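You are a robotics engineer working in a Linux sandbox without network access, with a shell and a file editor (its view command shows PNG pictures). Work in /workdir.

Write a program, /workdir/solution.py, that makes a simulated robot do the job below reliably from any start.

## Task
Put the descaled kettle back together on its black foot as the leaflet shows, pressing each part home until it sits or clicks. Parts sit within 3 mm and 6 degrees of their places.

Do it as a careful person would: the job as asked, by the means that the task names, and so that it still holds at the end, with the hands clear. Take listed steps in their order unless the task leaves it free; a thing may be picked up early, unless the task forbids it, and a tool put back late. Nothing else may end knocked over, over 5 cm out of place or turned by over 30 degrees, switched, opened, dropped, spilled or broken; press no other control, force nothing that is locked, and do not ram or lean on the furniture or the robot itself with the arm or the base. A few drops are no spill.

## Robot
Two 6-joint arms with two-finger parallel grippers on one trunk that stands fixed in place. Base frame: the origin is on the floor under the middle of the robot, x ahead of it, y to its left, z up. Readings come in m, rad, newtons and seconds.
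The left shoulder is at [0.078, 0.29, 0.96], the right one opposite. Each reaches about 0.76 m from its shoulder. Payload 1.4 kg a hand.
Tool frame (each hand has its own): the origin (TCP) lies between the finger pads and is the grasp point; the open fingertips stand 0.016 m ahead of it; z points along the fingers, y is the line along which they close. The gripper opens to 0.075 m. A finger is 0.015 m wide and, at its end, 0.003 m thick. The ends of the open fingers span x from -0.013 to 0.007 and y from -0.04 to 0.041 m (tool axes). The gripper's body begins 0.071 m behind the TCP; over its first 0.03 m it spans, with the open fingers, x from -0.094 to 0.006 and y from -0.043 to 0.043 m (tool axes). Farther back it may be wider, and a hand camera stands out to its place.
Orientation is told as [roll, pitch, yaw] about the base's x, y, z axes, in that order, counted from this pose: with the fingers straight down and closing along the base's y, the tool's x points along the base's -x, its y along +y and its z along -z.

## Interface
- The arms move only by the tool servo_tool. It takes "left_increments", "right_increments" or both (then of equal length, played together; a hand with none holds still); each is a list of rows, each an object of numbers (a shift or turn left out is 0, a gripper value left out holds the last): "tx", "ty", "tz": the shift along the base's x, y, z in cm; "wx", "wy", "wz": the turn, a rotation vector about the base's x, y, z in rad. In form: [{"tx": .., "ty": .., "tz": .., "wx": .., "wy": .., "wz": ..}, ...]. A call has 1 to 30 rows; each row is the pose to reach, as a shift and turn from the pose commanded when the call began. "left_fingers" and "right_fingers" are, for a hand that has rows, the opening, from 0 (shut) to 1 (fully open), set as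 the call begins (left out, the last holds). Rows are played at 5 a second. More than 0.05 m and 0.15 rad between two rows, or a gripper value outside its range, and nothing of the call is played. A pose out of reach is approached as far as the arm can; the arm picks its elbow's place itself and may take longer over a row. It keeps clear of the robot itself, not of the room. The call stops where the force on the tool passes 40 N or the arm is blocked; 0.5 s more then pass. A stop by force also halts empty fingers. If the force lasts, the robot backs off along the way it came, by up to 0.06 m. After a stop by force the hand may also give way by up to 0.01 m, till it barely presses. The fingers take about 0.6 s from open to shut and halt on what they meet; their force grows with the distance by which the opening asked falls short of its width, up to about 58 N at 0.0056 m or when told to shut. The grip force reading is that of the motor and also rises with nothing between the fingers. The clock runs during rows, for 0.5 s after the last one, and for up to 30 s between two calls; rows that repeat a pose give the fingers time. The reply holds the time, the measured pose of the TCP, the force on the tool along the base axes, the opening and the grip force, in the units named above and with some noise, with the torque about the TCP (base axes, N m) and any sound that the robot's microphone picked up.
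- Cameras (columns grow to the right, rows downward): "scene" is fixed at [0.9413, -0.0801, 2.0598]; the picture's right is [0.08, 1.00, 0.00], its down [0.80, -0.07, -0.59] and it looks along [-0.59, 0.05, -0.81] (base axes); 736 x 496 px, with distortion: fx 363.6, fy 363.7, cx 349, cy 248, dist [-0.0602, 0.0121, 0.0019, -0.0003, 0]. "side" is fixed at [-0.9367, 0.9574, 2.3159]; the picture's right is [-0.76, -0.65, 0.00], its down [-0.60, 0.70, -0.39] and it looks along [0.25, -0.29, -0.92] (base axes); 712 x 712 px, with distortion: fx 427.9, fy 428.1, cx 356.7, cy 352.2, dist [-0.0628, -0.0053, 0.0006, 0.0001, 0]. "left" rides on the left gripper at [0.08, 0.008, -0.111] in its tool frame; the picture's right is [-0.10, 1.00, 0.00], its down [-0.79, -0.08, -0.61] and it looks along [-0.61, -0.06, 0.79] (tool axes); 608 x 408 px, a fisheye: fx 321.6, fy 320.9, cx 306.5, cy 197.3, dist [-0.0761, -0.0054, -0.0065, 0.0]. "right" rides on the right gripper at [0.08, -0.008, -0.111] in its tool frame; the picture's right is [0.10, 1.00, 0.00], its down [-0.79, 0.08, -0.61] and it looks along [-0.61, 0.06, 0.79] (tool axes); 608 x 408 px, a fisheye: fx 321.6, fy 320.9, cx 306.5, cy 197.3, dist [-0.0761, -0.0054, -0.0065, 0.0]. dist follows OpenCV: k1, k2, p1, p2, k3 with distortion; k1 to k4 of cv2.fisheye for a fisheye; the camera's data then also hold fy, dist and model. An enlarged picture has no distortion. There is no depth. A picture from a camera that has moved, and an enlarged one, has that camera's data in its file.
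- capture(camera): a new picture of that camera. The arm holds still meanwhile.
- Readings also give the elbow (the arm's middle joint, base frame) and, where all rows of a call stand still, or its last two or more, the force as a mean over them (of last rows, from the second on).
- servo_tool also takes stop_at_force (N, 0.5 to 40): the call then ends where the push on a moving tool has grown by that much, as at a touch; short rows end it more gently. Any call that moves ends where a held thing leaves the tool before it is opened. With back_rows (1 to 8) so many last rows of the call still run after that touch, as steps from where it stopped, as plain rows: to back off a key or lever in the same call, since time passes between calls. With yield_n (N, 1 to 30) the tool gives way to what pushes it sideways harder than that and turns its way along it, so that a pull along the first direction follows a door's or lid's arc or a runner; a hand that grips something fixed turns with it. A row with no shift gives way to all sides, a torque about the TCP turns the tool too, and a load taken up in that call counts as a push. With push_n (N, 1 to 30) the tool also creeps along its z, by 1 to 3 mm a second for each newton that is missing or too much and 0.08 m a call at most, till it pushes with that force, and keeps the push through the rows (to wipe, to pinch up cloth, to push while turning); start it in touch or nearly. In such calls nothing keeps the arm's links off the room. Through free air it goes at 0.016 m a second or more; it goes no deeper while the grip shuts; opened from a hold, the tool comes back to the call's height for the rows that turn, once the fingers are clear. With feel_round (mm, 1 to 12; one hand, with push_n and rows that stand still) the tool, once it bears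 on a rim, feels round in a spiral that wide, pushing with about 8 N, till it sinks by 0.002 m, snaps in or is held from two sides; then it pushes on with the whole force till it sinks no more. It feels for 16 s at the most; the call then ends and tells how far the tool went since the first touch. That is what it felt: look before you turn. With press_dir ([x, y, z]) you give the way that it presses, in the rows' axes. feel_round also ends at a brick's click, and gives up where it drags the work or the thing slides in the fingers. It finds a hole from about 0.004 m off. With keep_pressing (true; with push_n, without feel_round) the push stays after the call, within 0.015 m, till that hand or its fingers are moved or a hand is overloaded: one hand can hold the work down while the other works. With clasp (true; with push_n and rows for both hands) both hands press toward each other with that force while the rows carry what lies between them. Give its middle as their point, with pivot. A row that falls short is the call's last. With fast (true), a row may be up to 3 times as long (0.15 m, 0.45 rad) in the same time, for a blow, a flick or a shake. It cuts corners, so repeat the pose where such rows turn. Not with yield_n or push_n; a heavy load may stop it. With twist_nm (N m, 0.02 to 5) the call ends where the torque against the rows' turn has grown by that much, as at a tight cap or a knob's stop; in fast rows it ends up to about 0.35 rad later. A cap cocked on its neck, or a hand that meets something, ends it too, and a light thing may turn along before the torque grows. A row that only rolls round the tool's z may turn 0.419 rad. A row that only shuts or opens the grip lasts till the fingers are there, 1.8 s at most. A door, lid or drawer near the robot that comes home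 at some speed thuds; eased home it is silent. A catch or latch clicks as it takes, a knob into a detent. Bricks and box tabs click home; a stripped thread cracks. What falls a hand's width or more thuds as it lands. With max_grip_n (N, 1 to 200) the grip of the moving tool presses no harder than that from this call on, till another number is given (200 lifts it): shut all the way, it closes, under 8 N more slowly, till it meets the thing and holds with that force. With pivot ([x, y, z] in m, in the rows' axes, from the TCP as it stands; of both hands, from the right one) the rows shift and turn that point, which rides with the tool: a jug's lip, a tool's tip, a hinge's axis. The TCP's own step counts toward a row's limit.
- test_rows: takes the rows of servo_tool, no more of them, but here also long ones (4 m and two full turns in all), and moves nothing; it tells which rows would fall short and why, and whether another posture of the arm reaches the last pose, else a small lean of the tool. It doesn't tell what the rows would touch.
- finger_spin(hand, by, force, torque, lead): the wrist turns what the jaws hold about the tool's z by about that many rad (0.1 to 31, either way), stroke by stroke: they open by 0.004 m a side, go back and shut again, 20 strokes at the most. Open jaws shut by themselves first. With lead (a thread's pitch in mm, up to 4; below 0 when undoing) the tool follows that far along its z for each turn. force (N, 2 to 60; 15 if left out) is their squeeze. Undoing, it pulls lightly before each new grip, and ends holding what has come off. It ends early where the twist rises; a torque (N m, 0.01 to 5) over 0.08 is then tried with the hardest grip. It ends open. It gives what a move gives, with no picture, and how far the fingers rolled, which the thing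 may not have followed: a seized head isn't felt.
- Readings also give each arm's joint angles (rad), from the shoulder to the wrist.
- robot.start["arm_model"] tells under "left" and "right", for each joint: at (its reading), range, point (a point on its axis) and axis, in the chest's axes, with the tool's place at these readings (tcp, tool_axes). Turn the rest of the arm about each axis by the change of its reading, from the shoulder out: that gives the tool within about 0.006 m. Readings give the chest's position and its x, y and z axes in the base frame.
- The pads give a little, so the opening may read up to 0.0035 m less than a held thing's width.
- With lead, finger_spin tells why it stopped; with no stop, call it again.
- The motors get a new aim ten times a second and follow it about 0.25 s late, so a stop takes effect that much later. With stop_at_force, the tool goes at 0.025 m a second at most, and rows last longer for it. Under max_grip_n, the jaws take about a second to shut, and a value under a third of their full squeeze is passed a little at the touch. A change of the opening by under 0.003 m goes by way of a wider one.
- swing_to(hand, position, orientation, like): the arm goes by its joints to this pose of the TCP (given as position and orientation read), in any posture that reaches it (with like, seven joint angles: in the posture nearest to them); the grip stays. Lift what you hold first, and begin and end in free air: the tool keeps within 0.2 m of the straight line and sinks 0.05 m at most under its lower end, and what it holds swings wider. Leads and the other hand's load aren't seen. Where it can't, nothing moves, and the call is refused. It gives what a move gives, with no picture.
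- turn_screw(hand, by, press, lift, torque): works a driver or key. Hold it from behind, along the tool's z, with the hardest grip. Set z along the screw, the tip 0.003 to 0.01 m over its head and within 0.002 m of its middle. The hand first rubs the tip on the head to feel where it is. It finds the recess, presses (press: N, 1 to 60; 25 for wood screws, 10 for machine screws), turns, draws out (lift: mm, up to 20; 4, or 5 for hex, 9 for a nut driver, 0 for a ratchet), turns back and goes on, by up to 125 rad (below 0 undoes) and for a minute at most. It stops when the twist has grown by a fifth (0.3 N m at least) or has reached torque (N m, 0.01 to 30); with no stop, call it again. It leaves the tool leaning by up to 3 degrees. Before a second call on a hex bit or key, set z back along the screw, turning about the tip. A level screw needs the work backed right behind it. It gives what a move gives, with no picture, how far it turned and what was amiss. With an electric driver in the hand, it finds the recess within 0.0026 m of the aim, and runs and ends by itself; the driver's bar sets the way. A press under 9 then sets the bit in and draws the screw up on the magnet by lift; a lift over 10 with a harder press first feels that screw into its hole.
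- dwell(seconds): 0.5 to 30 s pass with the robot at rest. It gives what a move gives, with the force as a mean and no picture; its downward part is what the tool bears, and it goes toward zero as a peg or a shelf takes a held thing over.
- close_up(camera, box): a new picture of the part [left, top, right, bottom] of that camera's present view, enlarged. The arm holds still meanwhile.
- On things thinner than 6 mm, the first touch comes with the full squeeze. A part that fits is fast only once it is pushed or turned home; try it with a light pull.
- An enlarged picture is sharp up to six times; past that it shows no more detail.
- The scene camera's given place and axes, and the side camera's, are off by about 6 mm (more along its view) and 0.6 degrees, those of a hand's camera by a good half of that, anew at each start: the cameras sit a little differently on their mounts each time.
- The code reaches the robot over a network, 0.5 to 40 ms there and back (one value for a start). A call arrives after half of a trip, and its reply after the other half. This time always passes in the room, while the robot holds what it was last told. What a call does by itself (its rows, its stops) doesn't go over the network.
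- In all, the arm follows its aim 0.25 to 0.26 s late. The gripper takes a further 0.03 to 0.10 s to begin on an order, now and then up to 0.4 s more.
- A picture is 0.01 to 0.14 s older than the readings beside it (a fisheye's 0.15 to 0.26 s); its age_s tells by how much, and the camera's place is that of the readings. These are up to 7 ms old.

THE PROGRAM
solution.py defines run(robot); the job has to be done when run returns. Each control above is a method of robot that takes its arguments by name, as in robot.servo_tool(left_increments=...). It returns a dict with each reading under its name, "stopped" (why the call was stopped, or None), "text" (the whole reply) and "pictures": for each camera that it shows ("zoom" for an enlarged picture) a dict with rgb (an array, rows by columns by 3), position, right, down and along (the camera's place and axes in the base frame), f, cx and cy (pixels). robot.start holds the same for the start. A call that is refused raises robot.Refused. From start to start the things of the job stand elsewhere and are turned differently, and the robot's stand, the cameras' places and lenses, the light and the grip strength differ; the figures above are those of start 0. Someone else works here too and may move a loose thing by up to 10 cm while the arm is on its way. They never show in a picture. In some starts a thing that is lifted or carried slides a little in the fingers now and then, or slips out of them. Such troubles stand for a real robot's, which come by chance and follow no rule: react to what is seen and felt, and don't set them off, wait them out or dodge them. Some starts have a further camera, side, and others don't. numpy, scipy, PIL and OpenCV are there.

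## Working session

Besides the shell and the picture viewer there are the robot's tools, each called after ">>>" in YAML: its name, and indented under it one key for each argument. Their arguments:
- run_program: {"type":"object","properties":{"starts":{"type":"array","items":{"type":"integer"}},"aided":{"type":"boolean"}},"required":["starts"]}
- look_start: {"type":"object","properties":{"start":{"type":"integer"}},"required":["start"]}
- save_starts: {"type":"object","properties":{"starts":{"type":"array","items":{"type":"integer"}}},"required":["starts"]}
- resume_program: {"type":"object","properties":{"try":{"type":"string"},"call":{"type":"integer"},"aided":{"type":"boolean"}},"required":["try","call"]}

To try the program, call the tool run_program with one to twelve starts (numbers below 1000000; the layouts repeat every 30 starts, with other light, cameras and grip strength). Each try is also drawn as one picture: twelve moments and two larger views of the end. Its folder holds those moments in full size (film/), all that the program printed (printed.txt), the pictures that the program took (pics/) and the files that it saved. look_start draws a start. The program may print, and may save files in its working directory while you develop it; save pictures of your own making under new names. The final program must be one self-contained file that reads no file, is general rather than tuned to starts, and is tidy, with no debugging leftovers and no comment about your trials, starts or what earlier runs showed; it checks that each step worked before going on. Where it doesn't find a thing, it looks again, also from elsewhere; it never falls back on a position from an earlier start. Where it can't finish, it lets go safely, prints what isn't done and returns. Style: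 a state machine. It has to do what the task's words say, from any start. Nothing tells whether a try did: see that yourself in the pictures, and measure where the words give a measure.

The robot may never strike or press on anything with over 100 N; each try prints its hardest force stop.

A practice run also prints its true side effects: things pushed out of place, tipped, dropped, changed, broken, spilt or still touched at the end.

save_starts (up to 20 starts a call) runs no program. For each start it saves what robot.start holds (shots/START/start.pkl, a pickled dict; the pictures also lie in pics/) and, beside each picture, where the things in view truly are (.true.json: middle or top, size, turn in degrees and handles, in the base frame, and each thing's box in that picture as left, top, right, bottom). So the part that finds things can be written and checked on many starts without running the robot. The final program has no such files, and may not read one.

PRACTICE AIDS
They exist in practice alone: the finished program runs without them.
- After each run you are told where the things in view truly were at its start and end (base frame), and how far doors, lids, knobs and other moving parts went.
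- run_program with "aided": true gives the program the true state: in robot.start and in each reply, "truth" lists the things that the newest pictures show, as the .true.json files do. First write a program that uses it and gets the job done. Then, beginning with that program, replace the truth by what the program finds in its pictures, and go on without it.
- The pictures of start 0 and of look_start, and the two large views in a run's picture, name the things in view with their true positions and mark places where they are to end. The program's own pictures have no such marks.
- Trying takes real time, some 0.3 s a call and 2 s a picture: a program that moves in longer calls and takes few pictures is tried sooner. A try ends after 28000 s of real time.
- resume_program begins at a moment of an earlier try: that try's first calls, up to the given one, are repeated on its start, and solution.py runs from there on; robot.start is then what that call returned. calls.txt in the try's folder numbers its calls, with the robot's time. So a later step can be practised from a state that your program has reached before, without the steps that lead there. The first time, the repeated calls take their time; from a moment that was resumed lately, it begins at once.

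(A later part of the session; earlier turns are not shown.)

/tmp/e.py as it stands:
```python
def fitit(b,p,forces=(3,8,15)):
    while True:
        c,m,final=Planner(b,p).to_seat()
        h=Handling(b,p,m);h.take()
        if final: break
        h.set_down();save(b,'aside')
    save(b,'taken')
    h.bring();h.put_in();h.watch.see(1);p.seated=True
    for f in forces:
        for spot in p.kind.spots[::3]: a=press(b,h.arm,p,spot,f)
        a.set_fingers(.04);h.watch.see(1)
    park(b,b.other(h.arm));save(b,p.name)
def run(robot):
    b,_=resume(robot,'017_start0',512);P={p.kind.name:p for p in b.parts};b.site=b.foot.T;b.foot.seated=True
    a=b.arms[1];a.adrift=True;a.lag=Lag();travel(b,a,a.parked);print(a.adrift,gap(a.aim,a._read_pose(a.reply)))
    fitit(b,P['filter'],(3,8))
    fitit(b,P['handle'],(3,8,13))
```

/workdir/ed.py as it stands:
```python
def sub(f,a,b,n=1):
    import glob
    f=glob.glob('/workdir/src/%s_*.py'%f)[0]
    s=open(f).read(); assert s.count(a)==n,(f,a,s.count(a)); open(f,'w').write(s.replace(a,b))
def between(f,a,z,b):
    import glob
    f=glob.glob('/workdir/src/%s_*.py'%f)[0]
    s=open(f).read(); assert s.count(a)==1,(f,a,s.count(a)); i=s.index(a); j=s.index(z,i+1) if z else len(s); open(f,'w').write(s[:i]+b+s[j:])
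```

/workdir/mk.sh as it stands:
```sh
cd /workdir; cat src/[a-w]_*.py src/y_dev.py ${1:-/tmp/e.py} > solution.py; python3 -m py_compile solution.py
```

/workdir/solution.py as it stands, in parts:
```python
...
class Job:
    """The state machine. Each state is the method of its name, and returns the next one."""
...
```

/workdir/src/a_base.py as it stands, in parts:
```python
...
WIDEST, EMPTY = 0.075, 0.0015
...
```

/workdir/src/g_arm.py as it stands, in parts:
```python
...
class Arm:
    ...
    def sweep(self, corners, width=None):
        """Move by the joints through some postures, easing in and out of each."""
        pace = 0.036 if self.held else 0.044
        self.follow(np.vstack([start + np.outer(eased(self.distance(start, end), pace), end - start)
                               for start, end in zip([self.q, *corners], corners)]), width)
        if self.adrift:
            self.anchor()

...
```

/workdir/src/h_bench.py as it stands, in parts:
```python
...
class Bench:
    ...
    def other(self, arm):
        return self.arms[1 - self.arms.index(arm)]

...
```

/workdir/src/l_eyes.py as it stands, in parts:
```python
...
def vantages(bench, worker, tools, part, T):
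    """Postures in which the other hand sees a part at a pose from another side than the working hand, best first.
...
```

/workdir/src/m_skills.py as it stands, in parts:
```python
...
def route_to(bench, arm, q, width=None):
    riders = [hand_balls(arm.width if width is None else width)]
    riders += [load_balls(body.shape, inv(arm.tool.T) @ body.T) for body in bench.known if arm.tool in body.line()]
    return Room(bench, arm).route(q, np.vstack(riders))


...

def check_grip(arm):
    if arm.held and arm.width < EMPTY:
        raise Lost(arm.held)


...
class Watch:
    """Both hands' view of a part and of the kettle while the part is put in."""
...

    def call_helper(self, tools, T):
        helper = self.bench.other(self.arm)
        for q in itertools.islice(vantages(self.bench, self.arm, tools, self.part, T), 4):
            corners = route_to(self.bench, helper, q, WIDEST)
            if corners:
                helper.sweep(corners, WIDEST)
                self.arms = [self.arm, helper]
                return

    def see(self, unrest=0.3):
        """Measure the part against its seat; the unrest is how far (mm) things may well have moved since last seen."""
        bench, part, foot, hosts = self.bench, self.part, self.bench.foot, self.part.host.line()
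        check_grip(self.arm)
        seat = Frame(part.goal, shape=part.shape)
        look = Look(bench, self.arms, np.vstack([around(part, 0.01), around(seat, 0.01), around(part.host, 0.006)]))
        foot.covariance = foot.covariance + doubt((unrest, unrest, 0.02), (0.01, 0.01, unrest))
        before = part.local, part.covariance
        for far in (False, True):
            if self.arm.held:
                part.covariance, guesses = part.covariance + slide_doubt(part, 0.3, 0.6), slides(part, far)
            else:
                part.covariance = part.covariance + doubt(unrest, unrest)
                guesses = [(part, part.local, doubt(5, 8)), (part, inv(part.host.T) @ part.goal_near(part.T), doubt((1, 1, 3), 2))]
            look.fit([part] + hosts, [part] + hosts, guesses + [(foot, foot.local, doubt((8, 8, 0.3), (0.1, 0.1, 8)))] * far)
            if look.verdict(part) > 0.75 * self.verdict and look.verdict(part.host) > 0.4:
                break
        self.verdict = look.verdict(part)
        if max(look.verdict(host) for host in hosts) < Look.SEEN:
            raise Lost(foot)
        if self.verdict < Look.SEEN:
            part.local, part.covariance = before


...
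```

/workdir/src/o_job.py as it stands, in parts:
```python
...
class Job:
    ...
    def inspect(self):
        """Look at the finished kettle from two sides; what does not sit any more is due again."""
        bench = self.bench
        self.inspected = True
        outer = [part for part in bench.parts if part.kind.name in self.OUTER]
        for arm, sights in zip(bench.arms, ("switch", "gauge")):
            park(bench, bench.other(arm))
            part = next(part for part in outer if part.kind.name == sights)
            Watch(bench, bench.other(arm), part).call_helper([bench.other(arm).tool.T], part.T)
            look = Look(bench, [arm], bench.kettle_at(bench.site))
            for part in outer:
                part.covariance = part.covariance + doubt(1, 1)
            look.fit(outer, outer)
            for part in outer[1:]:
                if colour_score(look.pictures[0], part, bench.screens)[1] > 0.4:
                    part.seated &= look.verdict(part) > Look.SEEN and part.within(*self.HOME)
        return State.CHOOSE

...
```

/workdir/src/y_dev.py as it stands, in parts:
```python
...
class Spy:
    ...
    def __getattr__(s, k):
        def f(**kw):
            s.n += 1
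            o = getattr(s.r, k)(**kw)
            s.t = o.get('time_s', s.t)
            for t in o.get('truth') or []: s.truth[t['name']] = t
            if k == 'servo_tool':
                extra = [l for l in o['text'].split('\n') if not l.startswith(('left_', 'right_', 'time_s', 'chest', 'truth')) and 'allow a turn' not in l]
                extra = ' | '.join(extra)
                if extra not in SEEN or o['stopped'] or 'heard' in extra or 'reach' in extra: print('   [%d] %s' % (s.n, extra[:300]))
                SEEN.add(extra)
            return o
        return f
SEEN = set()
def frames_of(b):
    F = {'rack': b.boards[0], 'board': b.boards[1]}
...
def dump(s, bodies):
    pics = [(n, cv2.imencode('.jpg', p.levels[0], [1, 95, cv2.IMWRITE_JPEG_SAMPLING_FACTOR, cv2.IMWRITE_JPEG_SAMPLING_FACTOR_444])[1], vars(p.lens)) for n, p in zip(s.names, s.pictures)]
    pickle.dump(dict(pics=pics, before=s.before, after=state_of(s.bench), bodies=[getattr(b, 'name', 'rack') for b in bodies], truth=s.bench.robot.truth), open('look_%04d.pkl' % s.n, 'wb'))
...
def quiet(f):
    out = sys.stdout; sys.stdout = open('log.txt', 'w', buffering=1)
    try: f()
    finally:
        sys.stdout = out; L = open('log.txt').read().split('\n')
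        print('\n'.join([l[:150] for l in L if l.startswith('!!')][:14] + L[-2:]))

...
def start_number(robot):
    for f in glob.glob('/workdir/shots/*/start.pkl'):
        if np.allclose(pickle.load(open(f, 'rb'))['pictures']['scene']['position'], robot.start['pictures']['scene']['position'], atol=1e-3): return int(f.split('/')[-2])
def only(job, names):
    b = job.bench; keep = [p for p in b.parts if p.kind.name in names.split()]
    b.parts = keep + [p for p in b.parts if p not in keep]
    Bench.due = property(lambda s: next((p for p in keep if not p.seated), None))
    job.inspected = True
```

```bash
cd /workdir && python3 - <<'P'
from ed import *
between('m','    def call_helper','    def see(','''    def call_helper(self, tools, T):
        if take_vantage(self.bench, self.arm, tools, self.part, T):
            self.arms = [self.arm, self.bench.other(self.arm)]

''')
sub('m','''def check_grip(''','''def take_vantage(bench, worker, tools, part, T):
    """Bring the other hand to where it sees a part well; tells whether it got there."""
    helper = bench.other(worker)
    for q in itertools.islice(vantages(bench, worker, tools, part, T), 4):
        corners = route_to(bench, helper, q, WIDEST)
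        if corners:
            helper.sweep(corners, WIDEST)
            return True
    return False


def check_grip(''')
sub('o','Watch(bench, bench.other(arm), part).call_helper([bench.other(arm).tool.T], part.T)','take_vantage(bench, bench.other(arm), [bench.other(arm).tool.T], part, part.T)')
sub('y',"            s.t = o.get('time_s', s.t)\n","            s.t = o.get('time_s', s.t)\n            if s.t > LIMIT[0]: raise TimeoutError\n")
sub('y',"SEEN = set()\n","SEEN = set(); LIMIT = [1e9]\n")
sub('y',"    try: f()\n    finally:\n        sys.stdout","    try: f()\n    except TimeoutError: print('TIME')\n    finally:\n        sys.stdout")
P
cat > part.py <<'P'
def run(robot):
    pickle.dump(robot.start, open('start.pkl', 'wb'))
    s = start_number(robot); j = Job(Spy(robot)); LIMIT[0] = 950
    A = 'foot jug handle switch cap lens'; B = 'foot jug pipe filter gauge lid knob'; C = 'foot block thermostat plate seal jug'; D = 'foot jug lid knob handle switch'
    only(j, {0: A, 2: A, 4: A, 9: A, 1: C, 5: B, 6: B, 7: C, 8: B, 3: D}[s])
    quiet(j.run)
P
sh mk.sh part.py
```

```text
(no output)
```

>>> run_program:
  starts: [0,1,2,3,4,5,6,7,8,9]
  aided: true

```text
start 0: the program crashed; ended at 786 s after 385 calls; force stops 0; side effects: jugkettle rocker is still touched; picture: runs/020_start0/film.png
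truly, at the start (base frame, m): kettle foot middle [0.555, -0.026, 0.765], turned 176.0 degrees; control block middle [0.483, -0.515, 0.747], turned -151.0 degrees; heating plate middle [0.398, -0.021, 0.753], turned -92.0 degrees; seal ring middle [0.426, 0.431, 0.756], turned -108.0 degrees; limescale filter middle [0.4, -0.543, 0.744], turned 139.0 degrees; steam pipe middle [0.538, -0.215, 0.783], turned -90.0 degrees; water gauge middle [0.518, -0.275, 0.796], turned -90.0 degrees; thermostat middle [0.342, -0.428, 0.749], turned 129.0 degrees; thermostat middle [0.532, -0.415, 0.757], turned 121.0 degrees; steel jug middle [0.467, 0.225, 0.81], turned 32.0 degrees; kettle handle middle [0.357, -0.234, 0.761], turned -138.0 degrees; switch block middle [0.472, -0.249, 0.758], turned -153.0 degrees; pilot lens middle [0.586, -0.173, 0.749], turned 149.0 degrees; rocker cap middle [0.568, -0.458, 0.748], turned -52.0 degrees; dished lid middle [0.613, -0.326, 0.763], turned -177.0 degrees; lid knob middle [0.524, -0.129, 0.75], turned -39.0 degrees
truly, at the end (base frame, m): kettle foot middle [0.404, 0.004, 0.765], turned 67.0 degrees; control block middle [0.483, -0.515, 0.747], turned -151.0 degrees; heating plate middle [0.593, 0.032, 0.753], turned -49.0 degrees; seal ring middle [0.426, 0.429, 0.756], turned -108.0 degrees; limescale filter middle [0.4, -0.543, 0.744], turned 139.0 degrees; steam pipe middle [0.538, -0.215, 0.783], turned -90.0 degrees; water gauge middle [0.518, -0.275, 0.796], turned -90.0 degrees; thermostat middle [0.342, -0.428, 0.749], turned 129.0 degrees; thermostat middle [0.532, -0.415, 0.757], turned 121.0 degrees; steel jug middle [0.415, 0.002, 0.841], turned 67.0 degrees; kettle handle middle [0.428, 0.061, 0.842], turned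 67.0 degrees; switch block middle [0.429, 0.063, 0.903], turned 69.0 degrees; pilot lens middle [0.586, -0.173, 0.749], turned 149.0 degrees; rocker cap middle [0.432, 0.072, 0.938], turned 70.0 degrees; dished lid middle [0.613, -0.326, 0.763], turned -177.0 degrees; lid knob middle [0.524, -0.129, 0.75], turned -39.0 degrees
!! 112 the jug is not where it was thought to be < take take _see_around
!! 135 the heating plate lies otherwise than was thought < take take
!! 193 the jug lies otherwise than was thought < take take
!! 383 the rocker cap has slid in the fingers < put_in bring _see _check_hold
== CHOOSE rocker cap  call 385  t 786 cpu 120

Traceback (most recent call last):
  File "solution.py", line 3130, in run
    quiet(j.run)
    ~~~~~^^^^^^^
  File "solution.py", line 3103, in quiet
    try: f()
         ~^^
  File "solution.py", line 2839, in run
    state = getattr(self, state.name.lower())()
  File "solution.py", line 3084, in g
    try: return f(j)
                ~^^^
  File "solution.py", line 2872, in choose
    self.handling, self.final = Handling(bench, part, plan.move), plan.final
                                ~~~~~~~~^^^^^^^^^^^^^^^^^^^^^^^^
  File "solution.py", line 3061, in hinit
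    print(p.name, mv(m), 'from', p.T[:3, 3], 'to', m.target.part[:3, 3], 'rise %.0f' % (m.target.rise / MM), 'call', b.robot.n, flush=True); _hinit(h, b, p, m)
                  ~~^^^
  File "solution.py", line 3058, in mv
    return '%s%.1f[%s %s] pinch %s pad %s'%(m.arm.name[0],m.cost,t(m.source),t(m.target),m.grasp.point/MM,carry(inv(m.grasp.tool),m.grasp.point)/MM)
                                                                 ~^^^^^^^^^^
  File "solution.py", line 3057, in <lambda>
    t=lambda s:'%.0f/%.0f'%(math.acos(np.clip(-s.tool[2,2],-1,1))/DEG,(s.opening-m.grasp.width)*500)
                                               ^^^^^^
AttributeError: 'NoneType' object has no attribute 'tool'

start 1: the program ran to its end; ended at 878 s after 466 calls; force stops 0; side effects: none; picture: runs/020_start1/film.png
truly, at the start (base frame, m): kettle foot middle [0.625, -0.005, 0.765], turned -14.0 degrees; control block middle [0.432, -0.536, 0.747], turned -137.0 degrees; heating plate middle [0.406, 0.11, 0.758], turned 2.0 degrees; seal ring middle [0.379, 0.323, 0.757], turned -168.0 degrees; limescale filter middle [0.396, -0.252, 0.752], turned 148.0 degrees; steam pipe middle [0.538, -0.215, 0.783], turned -90.0 degrees; water gauge middle [0.518, -0.275, 0.796], turned -90.0 degrees; thermostat middle [0.337, -0.323, 0.749], turned 97.0 degrees; thermostat middle [0.534, -0.127, 0.749], turned 149.0 degrees; steel jug middle [0.583, 0.401, 0.81], turned -5.0 degrees; kettle handle middle [0.623, -0.296, 0.761], turned 112.0 degrees; switch block middle [0.333, -0.424, 0.75], turned -136.0 degrees; pilot lens middle [0.355, -0.195, 0.757], turned -31.0 degrees; rocker cap middle [0.435, -0.266, 0.756], turned 38.0 degrees; dished lid middle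 [0.581, -0.427, 0.763], turned 103.0 degrees; lid knob middle [0.386, -0.15, 0.75], turned 86.0 degrees
truly, at the end (base frame, m): kettle foot middle [0.401, 0.001, 0.765], turned 68.0 degrees; heating plate middle [0.393, -0.018, 0.79], turned 170.0 degrees; seal ring middle [0.393, -0.017, 0.793], turned 91.0 degrees; limescale filter middle [0.396, -0.252, 0.752], turned 148.0 degrees; steam pipe middle [0.538, -0.215, 0.783], turned -90.0 degrees; water gauge middle [0.518, -0.275, 0.796], turned -90.0 degrees; steel jug middle [0.412, -0.001, 0.84], turned 69.0 degrees; kettle handle middle [0.623, -0.296, 0.761], turned 112.0 degrees; switch block middle [0.333, -0.424, 0.75], turned -136.0 degrees; pilot lens middle [0.355, -0.195, 0.757], turned -31.0 degrees; rocker cap middle [0.435, -0.266, 0.756], turned 38.0 degrees; dished lid middle [0.581, -0.427, 0.763], turned 103.0 degrees; lid knob middle [0.386, -0.15, 0.75], turned 86.0 degrees
!! 380 the foot is not where it was thought to be < put_in put_in _lower see
!! 414 the jug lies otherwise than was thought < take take
Not done: steam pipe, limescale filter, water gauge, handle, switch block, rocker cap, pilot lens, lid, knob.

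start 2: the program crashed; ended at 473 s after 196 calls; force stops 0; side effects: jugkettle handle is still touched; picture: runs/020_start2/film.png
truly, at the start (base frame, m): kettle foot middle [0.451, 0.025, 0.765], turned -30.0 degrees; control block middle [0.52, -0.451, 0.747], turned 2.0 degrees; heating plate middle [0.295, 0.196, 0.761], turned -110.0 degrees; seal ring middle [0.316, 0.481, 0.754], turned 106.0 degrees; limescale filter middle [0.321, 0.033, 0.744], turned 111.0 degrees; steam pipe middle [0.438, -0.165, 0.783], turned -90.0 degrees; water gauge middle [0.418, -0.225, 0.796], turned -90.0 degrees; thermostat middle [0.464, -0.112, 0.749], turned 165.0 degrees; thermostat middle [0.236, -0.212, 0.749], turned -168.0 degrees; steel jug middle [0.546, 0.414, 0.811], turned -131.0 degrees; kettle handle middle [0.277, -0.065, 0.753], turned 164.0 degrees; switch block middle [0.384, -0.102, 0.75], turned -96.0 degrees; pilot lens middle [0.22, -0.311, 0.749], turned 92.0 degrees; rocker cap middle [0.512, -0.121, 0.748], turned 5.0 degrees; dished lid middle [0.361, -0.411, 0.762], turned -7.0 degrees; lid knob middle [0.57, -0.154, 0.758], turned -111.0 degrees
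truly, at the end (base frame, m): kettle foot middle [0.405, 0.013, 0.765], turned 69.0 degrees; control block middle [0.52, -0.451, 0.747], turned 2.0 degrees; heating plate middle [0.295, 0.196, 0.761], turned -110.0 degrees; seal ring middle [0.316, 0.481, 0.754], turned 106.0 degrees; limescale filter middle [0.27, -0.502, 0.744], turned 0.0 degrees; steam pipe middle [0.438, -0.165, 0.783], turned -90.0 degrees; water gauge middle [0.418, -0.225, 0.796], turned -90.0 degrees; thermostat middle [0.464, -0.112, 0.749], turned 165.0 degrees; thermostat middle [0.236, -0.212, 0.749], turned -168.0 degrees; steel jug middle [0.417, 0.012, 0.84], turned 69.0 degrees; kettle handle middle [0.423, 0.245, 0.772], turned -38.0 degrees; switch block middle [0.384, -0.102, 0.75], turned -96.0 degrees; rocker cap middle [0.512, -0.121, 0.748], turned 5.0 degrees; dished lid middle [0.361, -0.411, 0.762], turned -7.0 degrees; lid knob middle [0.57, -0.154, 0.758], turned -111.0 degrees; teakettle parts board middle [0.436, 0.314, 0.744], turned -95.0 degrees
!! 139 the switch block is not where it was thought to be < choose check_table check_table
!! 179 the right arm cannot reach that far < take take glide line_to
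!! 195 the handle has slid in the fingers < take take _see_held _check_hold
== CHOOSE handle  call 196  t 472 cpu 137

Traceback (most recent call last):
  File "solution.py", line 3130, in run
    quiet(j.run)
    ~~~~~^^^^^^^
  File "solution.py", line 3103, in quiet
    try: f()
         ~^^
  File "solution.py", line 2839, in run
    state = getattr(self, state.name.lower())()
  File "solution.py", line 3084, in g
    try: return f(j)
                ~^^^
  File "solution.py", line 2872, in choose
    self.handling, self.final = Handling(bench, part, plan.move), plan.final
                                ~~~~~~~~^^^^^^^^^^^^^^^^^^^^^^^^
  File "solution.py", line 3061, in hinit
    print(p.name, mv(m), 'from', p.T[:3, 3], 'to', m.target.part[:3, 3], 'rise %.0f' % (m.target.rise / MM), 'call', b.robot.n, flush=True); _hinit(h, b, p, m)
                  ~~^^^
  File "solution.py", line 3058, in mv
    return '%s%.1f[%s %s] pinch %s pad %s'%(m.arm.name[0],m.cost,t(m.source),t(m.target),m.grasp.point/MM,carry(inv(m.grasp.tool),m.grasp.point)/MM)
                                                                 ~^^^^^^^^^^
  File "solution.py", line 3057, in <lambda>
    t=lambda s:'%.0f/%.0f'%(math.acos(np.clip(-s.tool[2,2],-1,1))/DEG,(s.opening-m.grasp.width)*500)
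                                               ^^^^^^
AttributeError: 'NoneType' object has no attribute 'tool'

start 3: the program ran to its end; ended at 867 s after 456 calls; force stops 0; side effects: none; picture: runs/020_start3/film.png
truly, at the start (base frame, m): kettle foot middle [0.487, -0.122, 0.765], turned -30.0 degrees; control block middle [0.364, -0.48, 0.755], turned 176.0 degrees; heating plate middle [0.368, 0.115, 0.761], turned 109.0 degrees; seal ring middle [0.415, 0.376, 0.756], turned 121.0 degrees; limescale filter middle [0.644, -0.081, 0.744], turned -161.0 degrees; steam pipe middle [0.488, -0.265, 0.783], turned -90.0 degrees; water gauge middle [0.468, -0.325, 0.796], turned -90.0 degrees; thermostat middle [0.554, -0.324, 0.757], turned 114.0 degrees; thermostat middle [0.288, -0.422, 0.749], turned -144.0 degrees; steel jug middle [0.628, 0.33, 0.81], turned 27.0 degrees; kettle handle middle [0.313, -0.134, 0.753], turned 91.0 degrees; switch block middle [0.449, 0.002, 0.75], turned 2.0 degrees; pilot lens middle [0.631, -0.268, 0.749], turned 141.0 degrees; rocker cap middle [0.429, -0.506, 0.748], turned -88.0 degrees; dished lid middle [0.568, -0.454, 0.763], turned 95.0 degrees; lid knob middle [0.321, -0.22, 0.755], turned -4.0 degrees
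truly, at the end (base frame, m): kettle foot middle [0.414, -0.002, 0.765], turned 66.0 degrees; control block middle [0.364, -0.48, 0.755], turned 176.0 degrees; heating plate middle [0.368, 0.115, 0.761], turned 109.0 degrees; seal ring middle [0.415, 0.376, 0.756], turned 121.0 degrees; limescale filter middle [0.644, -0.081, 0.744], turned -161.0 degrees; steam pipe middle [0.488, -0.265, 0.783], turned -90.0 degrees; water gauge middle [0.468, -0.325, 0.796], turned -90.0 degrees; thermostat middle [0.554, -0.324, 0.757], turned 114.0 degrees; thermostat middle [0.288, -0.422, 0.749], turned -144.0 degrees; steel jug middle [0.425, -0.004, 0.84], turned 67.0 degrees; kettle handle middle [0.439, 0.055, 0.841], turned 67.0 degrees; switch block middle [0.44, 0.057, 0.902], turned 67.0 degrees; pilot lens middle [0.631, -0.268, 0.749], turned 141.0 degrees; rocker cap middle [0.429, -0.506, 0.748], turned -88.0 degrees; dished lid middle [0.406, -0.021, 0.91], turned 141.0 degrees; lid knob middle [0.406, -0.021, 0.922], turned -55.0 degrees
!! 345 the switch block does not go home < press
Not done: control block, first thermostat, second thermostat, heating plate, seal ring, steam pipe, limescale filter, water gauge, rocker cap, pilot lens.

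start 4: the program crashed; ended at 832 s after 420 calls; force stops 0; side effects: jugkettle lamp is still touched; picture: runs/020_start4/film.png
truly, at the start (base frame, m): kettle foot middle [0.489, -0.081, 0.765], turned 91.0 degrees; control block middle [0.301, -0.467, 0.755], turned 58.0 degrees; heating plate middle [0.391, 0.128, 0.761], turned -37.0 degrees; seal ring middle [0.483, 0.34, 0.757], turned 29.0 degrees; limescale filter middle [0.441, -0.459, 0.752], turned -112.0 degrees; steam pipe middle [0.488, -0.265, 0.783], turned -90.0 degrees; water gauge middle [0.468, -0.325, 0.796], turned -90.0 degrees; thermostat middle [0.326, -0.246, 0.757], turned -127.0 degrees; thermostat middle [0.385, -0.463, 0.757], turned -117.0 degrees; steel jug middle [0.58, 0.138, 0.81], turned 70.0 degrees; kettle handle middle [0.454, -0.381, 0.761], turned 107.0 degrees; switch block middle [0.552, -0.202, 0.75], turned 75.0 degrees; pilot lens middle [0.443, -0.533, 0.749], turned 105.0 degrees; rocker cap middle [0.622, -0.331, 0.756], turned 93.0 degrees; dished lid middle [0.572, -0.504, 0.763], turned 101.0 degrees; lid knob middle [0.356, -0.002, 0.75], turned 127.0 degrees
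truly, at the end (base frame, m): kettle foot middle [0.381, 0.002, 0.765], turned 64.0 degrees; control block middle [0.301, -0.467, 0.755], turned 58.0 degrees; heating plate middle [0.407, 0.195, 0.761], turned 126.0 degrees; seal ring middle [0.483, 0.34, 0.757], turned 29.0 degrees; limescale filter middle [0.441, -0.459, 0.752], turned -112.0 degrees; steam pipe middle [0.488, -0.265, 0.783], turned -90.0 degrees; water gauge middle [0.468, -0.325, 0.796], turned -90.0 degrees; thermostat middle [0.326, -0.246, 0.757], turned -127.0 degrees; thermostat middle [0.385, -0.463, 0.757], turned -117.0 degrees; steel jug middle [0.392, -0.001, 0.841], turned 64.0 degrees; kettle handle middle [0.408, 0.057, 0.842], turned 65.0 degrees; switch block middle [0.409, 0.059, 0.904], turned 65.0 degrees; pilot lens middle [0.41, 0.052, 0.935], turned 124.0 degrees; rocker cap middle [0.413, 0.067, 0.915], turned -118.0 degrees; dished lid middle [0.572, -0.504, 0.763], turned 101.0 degrees; lid knob middle [0.316, 0.431, 0.75], turned 160.0 degrees
!! 418 the pilot lens has slid in the fingers < put_in bring _see _check_hold
== CHOOSE pilot lens  call 420  t 832 cpu 121

Traceback (most recent call last):
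  File "solution.py", line 3130, in run
    quiet(j.run)
    ~~~~~^^^^^^^
  File "solution.py", line 3103, in quiet
    try: f()
         ~^^
  File "solution.py", line 2839, in run
    state = getattr(self, state.name.lower())()
  File "solution.py", line 3084, in g
    try: return f(j)
                ~^^^
  File "solution.py", line 2872, in choose
    self.handling, self.final = Handling(bench, part, plan.move), plan.final
                                ~~~~~~~~^^^^^^^^^^^^^^^^^^^^^^^^
  File "solution.py", line 3061, in hinit
    print(p.name, mv(m), 'from', p.T[:3, 3], 'to', m.target.part[:3, 3], 'rise %.0f' % (m.target.rise / MM), 'call', b.robot.n, flush=True); _hinit(h, b, p, m)
                  ~~^^^
  File "solution.py", line 3058, in mv
    return '%s%.1f[%s %s] pinch %s pad %s'%(m.arm.name[0],m.cost,t(m.source),t(m.target),m.grasp.point/MM,carry(inv(m.grasp.tool),m.grasp.point)/MM)
                                                                 ~^^^^^^^^^^
  File "solution.py", line 3057, in <lambda>
    t=lambda s:'%.0f/%.0f'%(math.acos(np.clip(-s.tool[2,2],-1,1))/DEG,(s.opening-m.grasp.width)*500)
                                               ^^^^^^
AttributeError: 'NoneType' object has no attribute 'tool'

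start 5: the program ran to its end; ended at 952 s after 460 calls; force stops 0; side effects: none; picture: runs/020_start5/film.png
truly, at the start (base frame, m): kettle foot middle [0.458, -0.137, 0.765], turned 25.0 degrees; control block middle [0.342, -0.462, 0.752], turned -173.0 degrees; heating plate middle [0.391, 0.087, 0.761], turned -81.0 degrees; seal ring middle [0.411, 0.29, 0.757], turned -142.0 degrees; limescale filter middle [0.611, -0.15, 0.744], turned -68.0 degrees; steam pipe middle [0.538, -0.315, 0.783], turned -90.0 degrees; water gauge middle [0.518, -0.375, 0.796], turned -90.0 degrees; thermostat middle [0.67, -0.295, 0.757], turned -148.0 degrees; thermostat middle [0.368, -0.251, 0.749], turned -46.0 degrees; steel jug middle [0.596, 0.321, 0.81], turned 76.0 degrees; kettle handle middle [0.583, 0.028, 0.758], turned 27.0 degrees; switch block middle [0.528, -0.259, 0.75], turned -160.0 degrees; rocker cap middle [0.408, -0.412, 0.756], turned 9.0 degrees; dished lid middle [0.609, -0.517, 0.763], turned 104.0 degrees; lid knob middle [0.463, -0.542, 0.758], turned -54.0 degrees; teakettle parts board middle [0.513, -0.415, 0.762], turned -90.0 degrees
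truly, at the end (base frame, m): kettle foot middle [0.402, 0.007, 0.767], turned 69.0 degrees; control block middle [0.342, -0.462, 0.752], turned -173.0 degrees; heating plate middle [0.503, 0.169, 0.761], turned -142.0 degrees; seal ring middle [0.411, 0.29, 0.757], turned -142.0 degrees; steam pipe middle [0.408, 0.02, 0.859], turned -20.0 degrees; water gauge middle [0.46, -0.04, 0.844], turned -97.0 degrees; thermostat middle [0.67, -0.295, 0.757], turned -148.0 degrees; thermostat middle [0.368, -0.251, 0.749], turned -46.0 degrees; steel jug middle [0.413, 0.003, 0.842], turned 69.0 degrees; kettle handle middle [0.583, 0.028, 0.758], turned 27.0 degrees; switch block middle [0.528, -0.259, 0.75], turned -160.0 degrees; pilot lens middle [0.68, -0.341, 0.749], turned 146.0 degrees; rocker cap middle [0.408, -0.412, 0.756], turned 9.0 degrees; dished lid middle [0.394, -0.017, 0.912], turned 113.0 degrees; lid knob middle [0.394, -0.017, 0.924], turned -10.0 degrees; teakettle parts board middle [0.519, 0.196, 0.744], turned -91.0 degrees
!! 145 the first thermostat is not where it was thought to be < choose check_table check_table
!! 336 the fingers missed the lid < take take
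!! 358 the fingers missed the lid < take take
!! 408 the lid does not go home < press
TIME

start 6: the program crashed; ended at 690 s after 349 calls; force stops 0; side effects: jugkettle filter is still touched; picture: runs/020_start6/film.png
truly, at the start (base frame, m): kettle foot middle [0.598, -0.028, 0.765], turned 1.0 degrees; control block middle [0.498, -0.343, 0.755], turned 176.0 degrees; heating plate middle [0.402, 0.067, 0.753], turned 12.0 degrees; seal ring middle [0.397, 0.428, 0.755], turned 55.0 degrees; limescale filter middle [0.33, -0.367, 0.748], turned -22.0 degrees; steam pipe middle [0.538, -0.215, 0.783], turned -90.0 degrees; water gauge middle [0.518, -0.275, 0.796], turned -90.0 degrees; thermostat middle [0.422, -0.063, 0.749], turned -145.0 degrees; thermostat middle [0.331, -0.211, 0.749], turned -85.0 degrees; steel jug middle [0.632, 0.277, 0.81], turned 8.0 degrees; kettle handle middle [0.496, -0.194, 0.763], turned -19.0 degrees; switch block middle [0.385, -0.379, 0.758], turned -95.0 degrees; pilot lens middle [0.397, -0.471, 0.749], turned -33.0 degrees; rocker cap middle [0.364, -0.241, 0.756], turned -166.0 degrees; dished lid middle [0.598, -0.37, 0.763], turned -90.0 degrees; lid knob middle [0.496, -0.459, 0.756], turned -106.0 degrees
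truly, at the end (base frame, m): kettle foot middle [0.397, -0.006, 0.765], turned 69.0 degrees; control block middle [0.498, -0.343, 0.755], turned 176.0 degrees; heating plate middle [0.424, 0.221, 0.761], turned 45.0 degrees; seal ring middle [0.397, 0.428, 0.755], turned 55.0 degrees; limescale filter middle [0.375, -0.058, 0.906], turned 69.0 degrees; steam pipe middle [0.403, 0.01, 0.856], turned -21.0 degrees; water gauge middle [0.518, -0.275, 0.796], turned -90.0 degrees; steel jug middle [0.408, -0.008, 0.84], turned 69.0 degrees; kettle handle middle [0.496, -0.194, 0.763], turned -19.0 degrees; switch block middle [0.385, -0.379, 0.758], turned -95.0 degrees; rocker cap middle [0.364, -0.241, 0.756], turned -166.0 degrees; dished lid middle [0.598, -0.37, 0.763], turned -90.0 degrees; lid knob middle [0.496, -0.459, 0.756], turned -106.0 degrees; teakettle parts board middle [0.513, -0.315, 0.762], turned -90.0 degrees; teakettle parts board middle [0.513, 0.285, 0.744], turned -90.0 degrees
!! 347 the limescale filter has slid in the fingers < put_in put_in _see _check_hold
== CHOOSE limescale filter  call 349  t 690 cpu 201

Traceback (most recent call last):
  File "solution.py", line 3130, in run
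    quiet(j.run)
    ~~~~~^^^^^^^
  File "solution.py", line 3103, in quiet
    try: f()
         ~^^
  File "solution.py", line 2839, in run
    state = getattr(self, state.name.lower())()
  File "solution.py", line 3084, in g
    try: return f(j)
                ~^^^
  File "solution.py", line 2872, in choose
    self.handling, self.final = Handling(bench, part, plan.move), plan.final
                                ~~~~~~~~^^^^^^^^^^^^^^^^^^^^^^^^
  File "solution.py", line 3061, in hinit
    print(p.name, mv(m), 'from', p.T[:3, 3], 'to', m.target.part[:3, 3], 'rise %.0f' % (m.target.rise / MM), 'call', b.robot.n, flush=True); _hinit(h, b, p, m)
                  ~~^^^
  File "solution.py", line 3058, in mv
    return '%s%.1f[%s %s] pinch %s pad %s'%(m.arm.name[0],m.cost,t(m.source),t(m.target),m.grasp.point/MM,carry(inv(m.grasp.tool),m.grasp.point)/MM)
                                                                 ~^^^^^^^^^^
  File "solution.py", line 3057, in <lambda>
    t=lambda s:'%.0f/%.0f'%(math.acos(np.clip(-s.tool[2,2],-1,1))/DEG,(s.opening-m.grasp.width)*500)
                                               ^^^^^^
AttributeError: 'NoneType' object has no attribute 'tool'

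start 7: the program crashed; ended at 192 s after 89 calls; force stops 0; side effects: jugkettle foot is still touched; picture: runs/020_start7/film.png
truly, at the start (base frame, m): kettle foot middle [0.55, -0.022, 0.765], turned -8.0 degrees; control block middle [0.422, -0.517, 0.752], turned -76.0 degrees; heating plate middle [0.393, 0.113, 0.76], turned -91.0 degrees; seal ring middle [0.468, 0.245, 0.757], turned 168.0 degrees; limescale filter middle [0.481, -0.183, 0.744], turned 132.0 degrees; steam pipe middle [0.538, -0.265, 0.783], turned -90.0 degrees; water gauge middle [0.518, -0.325, 0.796], turned -90.0 degrees; thermostat middle [0.663, -0.378, 0.757], turned -123.0 degrees; thermostat middle [0.569, -0.299, 0.757], turned 161.0 degrees; steel jug middle [0.687, 0.165, 0.81], turned -28.0 degrees; kettle handle middle [0.546, -0.154, 0.753], turned 98.0 degrees; switch block middle [0.338, -0.404, 0.75], turned -112.0 degrees; pilot lens middle [0.486, -0.308, 0.757], turned 77.0 degrees; rocker cap middle [0.39, -0.439, 0.756], turned 25.0 degrees; dished lid middle [0.614, -0.52, 0.761], turned 167.0 degrees; lid knob middle [0.352, -0.154, 0.75], turned 26.0 degrees
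truly, at the end (base frame, m): kettle foot middle [0.547, -0.023, 0.772], turned -6.0 degrees; control block middle [0.422, -0.517, 0.752], turned -76.0 degrees; heating plate middle [0.558, -0.402, 0.761], turned -98.0 degrees; seal ring middle [0.468, 0.245, 0.757], turned 168.0 degrees; limescale filter middle [0.481, -0.183, 0.744], turned 132.0 degrees; steam pipe middle [0.538, -0.265, 0.783], turned -90.0 degrees; water gauge middle [0.518, -0.325, 0.796], turned -90.0 degrees; thermostat middle [0.663, -0.378, 0.757], turned -123.0 degrees; thermostat middle [0.569, -0.299, 0.757], turned 161.0 degrees; steel jug middle [0.687, 0.165, 0.81], turned -28.0 degrees; kettle handle middle [0.546, -0.154, 0.753], turned 98.0 degrees; switch block middle [0.338, -0.404, 0.75], turned -112.0 degrees; rocker cap middle [0.39, -0.439, 0.756], turned 25.0 degrees; dished lid middle [0.614, -0.52, 0.761], turned 167.0 degrees; lid knob middle [0.352, -0.154, 0.75], turned 26.0 degrees; teakettle parts board middle [0.542, 0.239, 0.744], turned -97.0 degrees
!! 88 the foot has slid in the fingers < take take _see_held _check_hold
== CHOOSE foot  call 89  t 192 cpu 38

Traceback (most recent call last):
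  File "solution.py", line 3130, in run
    quiet(j.run)
    ~~~~~^^^^^^^
  File "solution.py", line 3103, in quiet
    try: f()
         ~^^
  File "solution.py", line 2839, in run
    state = getattr(self, state.name.lower())()
  File "solution.py", line 3084, in g
    try: return f(j)
                ~^^^
  File "solution.py", line 2872, in choose
    self.handling, self.final = Handling(bench, part, plan.move), plan.final
                                ~~~~~~~~^^^^^^^^^^^^^^^^^^^^^^^^
  File "solution.py", line 3061, in hinit
    print(p.name, mv(m), 'from', p.T[:3, 3], 'to', m.target.part[:3, 3], 'rise %.0f' % (m.target.rise / MM), 'call', b.robot.n, flush=True); _hinit(h, b, p, m)
                  ~~^^^
  File "solution.py", line 3058, in mv
    return '%s%.1f[%s %s] pinch %s pad %s'%(m.arm.name[0],m.cost,t(m.source),t(m.target),m.grasp.point/MM,carry(inv(m.grasp.tool),m.grasp.point)/MM)
                                                                 ~^^^^^^^^^^
  File "solution.py", line 3057, in <lambda>
    t=lambda s:'%.0f/%.0f'%(math.acos(np.clip(-s.tool[2,2],-1,1))/DEG,(s.opening-m.grasp.width)*500)
                                               ^^^^^^
AttributeError: 'NoneType' object has no attribute 'tool'

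start 8: the program crashed; ended at 227 s after 109 calls; force stops 0; side effects: jugkettle jug is still touched; picture: runs/020_start8/film.png
truly, at the start (base frame, m): kettle foot middle [0.395, -0.128, 0.765], turned 1.0 degrees; control block middle [0.451, -0.64, 0.747], turned -2.0 degrees; heating plate middle [0.386, 0.046, 0.761], turned 156.0 degrees; seal ring middle [0.518, 0.33, 0.756], turned 90.0 degrees; limescale filter middle [0.423, -0.378, 0.752], turned -120.0 degrees; steam pipe middle [0.538, -0.315, 0.783], turned -90.0 degrees; water gauge middle [0.518, -0.375, 0.796], turned -90.0 degrees; thermostat middle [0.579, -0.326, 0.757], turned 72.0 degrees; thermostat middle [0.553, -0.386, 0.757], turned 68.0 degrees; steel jug middle [0.607, 0.119, 0.81], turned 161.0 degrees; kettle handle middle [0.556, -0.241, 0.753], turned 145.0 degrees; switch block middle [0.369, -0.236, 0.75], turned -173.0 degrees; pilot lens middle [0.521, -0.106, 0.749], turned 18.0 degrees; rocker cap middle [0.378, -0.613, 0.748], turned 127.0 degrees; dished lid middle [0.616, -0.536, 0.763], turned 37.0 degrees; lid knob middle [0.447, -0.23, 0.75], turned 49.0 degrees
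truly, at the end (base frame, m): kettle foot middle [0.397, -0.004, 0.767], turned 66.0 degrees; control block middle [0.451, -0.64, 0.747], turned -2.0 degrees; heating plate middle [0.418, 0.2, 0.761], turned -144.0 degrees; seal ring middle [0.518, 0.33, 0.756], turned 90.0 degrees; limescale filter middle [0.423, -0.378, 0.752], turned -120.0 degrees; steam pipe middle [0.538, -0.315, 0.783], turned -90.0 degrees; water gauge middle [0.518, -0.375, 0.796], turned -90.0 degrees; thermostat middle [0.579, -0.326, 0.757], turned 72.0 degrees; thermostat middle [0.553, -0.386, 0.757], turned 68.0 degrees; steel jug middle [0.598, 0.12, 0.824], turned 152.0 degrees; kettle handle middle [0.556, -0.241, 0.753], turned 145.0 degrees; switch block middle [0.369, -0.236, 0.75], turned -173.0 degrees; pilot lens middle [0.521, -0.106, 0.749], turned 18.0 degrees; rocker cap middle [0.378, -0.613, 0.748], turned 127.0 degrees; dished lid middle [0.616, -0.536, 0.763], turned 37.0 degrees; lid knob middle [0.447, -0.23, 0.75], turned 49.0 degrees
!! 108 the jug has slid in the fingers < take take _see_held _check_hold
== CHOOSE jug  call 109  t 227 cpu 40

Traceback (most recent call last):
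  File "solution.py", line 3130, in run
    quiet(j.run)
    ~~~~~^^^^^^^
  File "solution.py", line 3103, in quiet
    try: f()
         ~^^
  File "solution.py", line 2839, in run
    state = getattr(self, state.name.lower())()
  File "solution.py", line 3084, in g
    try: return f(j)
                ~^^^
  File "solution.py", line 2872, in choose
    self.handling, self.final = Handling(bench, part, plan.move), plan.final
                                ~~~~~~~~^^^^^^^^^^^^^^^^^^^^^^^^
  File "solution.py", line 3061, in hinit
    print(p.name, mv(m), 'from', p.T[:3, 3], 'to', m.target.part[:3, 3], 'rise %.0f' % (m.target.rise / MM), 'call', b.robot.n, flush=True); _hinit(h, b, p, m)
                  ~~^^^
  File "solution.py", line 3058, in mv
    return '%s%.1f[%s %s] pinch %s pad %s'%(m.arm.name[0],m.cost,t(m.source),t(m.target),m.grasp.point/MM,carry(inv(m.grasp.tool),m.grasp.point)/MM)
                                                                 ~^^^^^^^^^^
  File "solution.py", line 3057, in <lambda>
    t=lambda s:'%.0f/%.0f'%(math.acos(np.clip(-s.tool[2,2],-1,1))/DEG,(s.opening-m.grasp.width)*500)
                                               ^^^^^^
AttributeError: 'NoneType' object has no attribute 'tool'

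start 9: the program ran to its end; ended at 937 s after 441 calls; force stops 0; side effects: none; picture: runs/020_start9/film.png
truly, at the start (base frame, m): kettle foot middle [0.522, -0.033, 0.765], turned -121.0 degrees; control block middle [0.316, -0.444, 0.755], turned -90.0 degrees; heating plate middle [0.364, 0.177, 0.761], turned -175.0 degrees; seal ring middle [0.39, 0.445, 0.755], turned 131.0 degrees; limescale filter middle [0.333, -0.044, 0.744], turned 2.0 degrees; steam pipe middle [0.492, -0.218, 0.783], turned -92.0 degrees; water gauge middle [0.47, -0.277, 0.796], turned -92.0 degrees; thermostat middle [0.359, -0.332, 0.757], turned -61.0 degrees; thermostat middle [0.399, -0.122, 0.749], turned 61.0 degrees; steel jug middle [0.618, 0.366, 0.811], turned -178.0 degrees; kettle handle middle [0.388, 0.022, 0.753], turned -87.0 degrees; switch block middle [0.328, -0.106, 0.75], turned -118.0 degrees; pilot lens middle [0.549, -0.214, 0.757], turned -118.0 degrees; rocker cap middle [0.593, -0.306, 0.756], turned 0.0 degrees; dished lid middle [0.516, -0.477, 0.761], turned 125.0 degrees; lid knob middle [0.623, -0.227, 0.758], turned 53.0 degrees
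truly, at the end (base frame, m): kettle foot middle [0.39, 0.006, 0.765], turned 67.0 degrees; control block middle [0.317, -0.443, 0.755], turned -90.0 degrees; heating plate middle [0.364, 0.177, 0.761], turned -175.0 degrees; seal ring middle [0.39, 0.445, 0.755], turned 131.0 degrees; limescale filter middle [0.479, -0.353, 0.752], turned -100.0 degrees; steam pipe middle [0.493, -0.216, 0.783], turned -92.0 degrees; water gauge middle [0.471, -0.276, 0.796], turned -92.0 degrees; thermostat middle [0.36, -0.331, 0.757], turned -61.0 degrees; thermostat middle [0.399, -0.122, 0.749], turned 61.0 degrees; steel jug middle [0.401, 0.003, 0.841], turned 66.0 degrees; kettle handle middle [0.415, 0.062, 0.842], turned 66.0 degrees; switch block middle [0.417, 0.064, 0.903], turned 66.0 degrees; pilot lens middle [0.411, 0.052, 0.915], turned -27.0 degrees; rocker cap middle [0.42, 0.072, 0.914], turned 64.0 degrees; dished lid middle [0.516, -0.477, 0.76], turned 124.0 degrees; lid knob middle [0.624, -0.226, 0.758], turned 53.0 degrees
!! 165 the switch block is not where it was thought to be < choose check_table check_table
!! 175 the first thermostat is not where it was thought to be < choose check_table check_table
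!! 423 the pilot lens does not go home < press
Not done: control block, first thermostat, second thermostat, heating plate, seal ring, steam pipe, limescale filter, water gauge, lid, knob.
```

```bash
cd /workdir; for d in runs/020*; do echo $d $(stat -c %y $d/start.pkl | cut -c12-19) $(stat -c %y $d/log.txt | cut -c12-19) $(grep '==' $d/log.txt | tail -1); done
```

```text
runs/020_start0 01:28:08 01:51:21 == CHOOSE rocker cap call 385 t 786 cpu 120
runs/020_start1 01:27:24 01:54:53 == CHOOSE call 462 t 860 cpu 99
runs/020_start2 01:28:52 01:42:47 == CHOOSE handle call 196 t 472 cpu 137
runs/020_start3 01:28:07 01:53:28 == CHOOSE call 454 t 854 cpu 116
runs/020_start4 01:27:24 01:52:40 == CHOOSE pilot lens call 420 t 832 cpu 121
runs/020_start5 01:28:45 01:54:54 == PUT_IN knob call 447 t 926 cpu 145
runs/020_start6 01:27:27 01:50:28 == CHOOSE limescale filter call 349 t 690 cpu 201
runs/020_start7 01:28:05 01:33:32 == CHOOSE foot call 89 t 192 cpu 38
runs/020_start8 01:27:26 01:33:51 == CHOOSE jug call 109 t 227 cpu 40
runs/020_start9 01:28:00 01:55:34 == CHOOSE call 438 t 921 cpu 167
```

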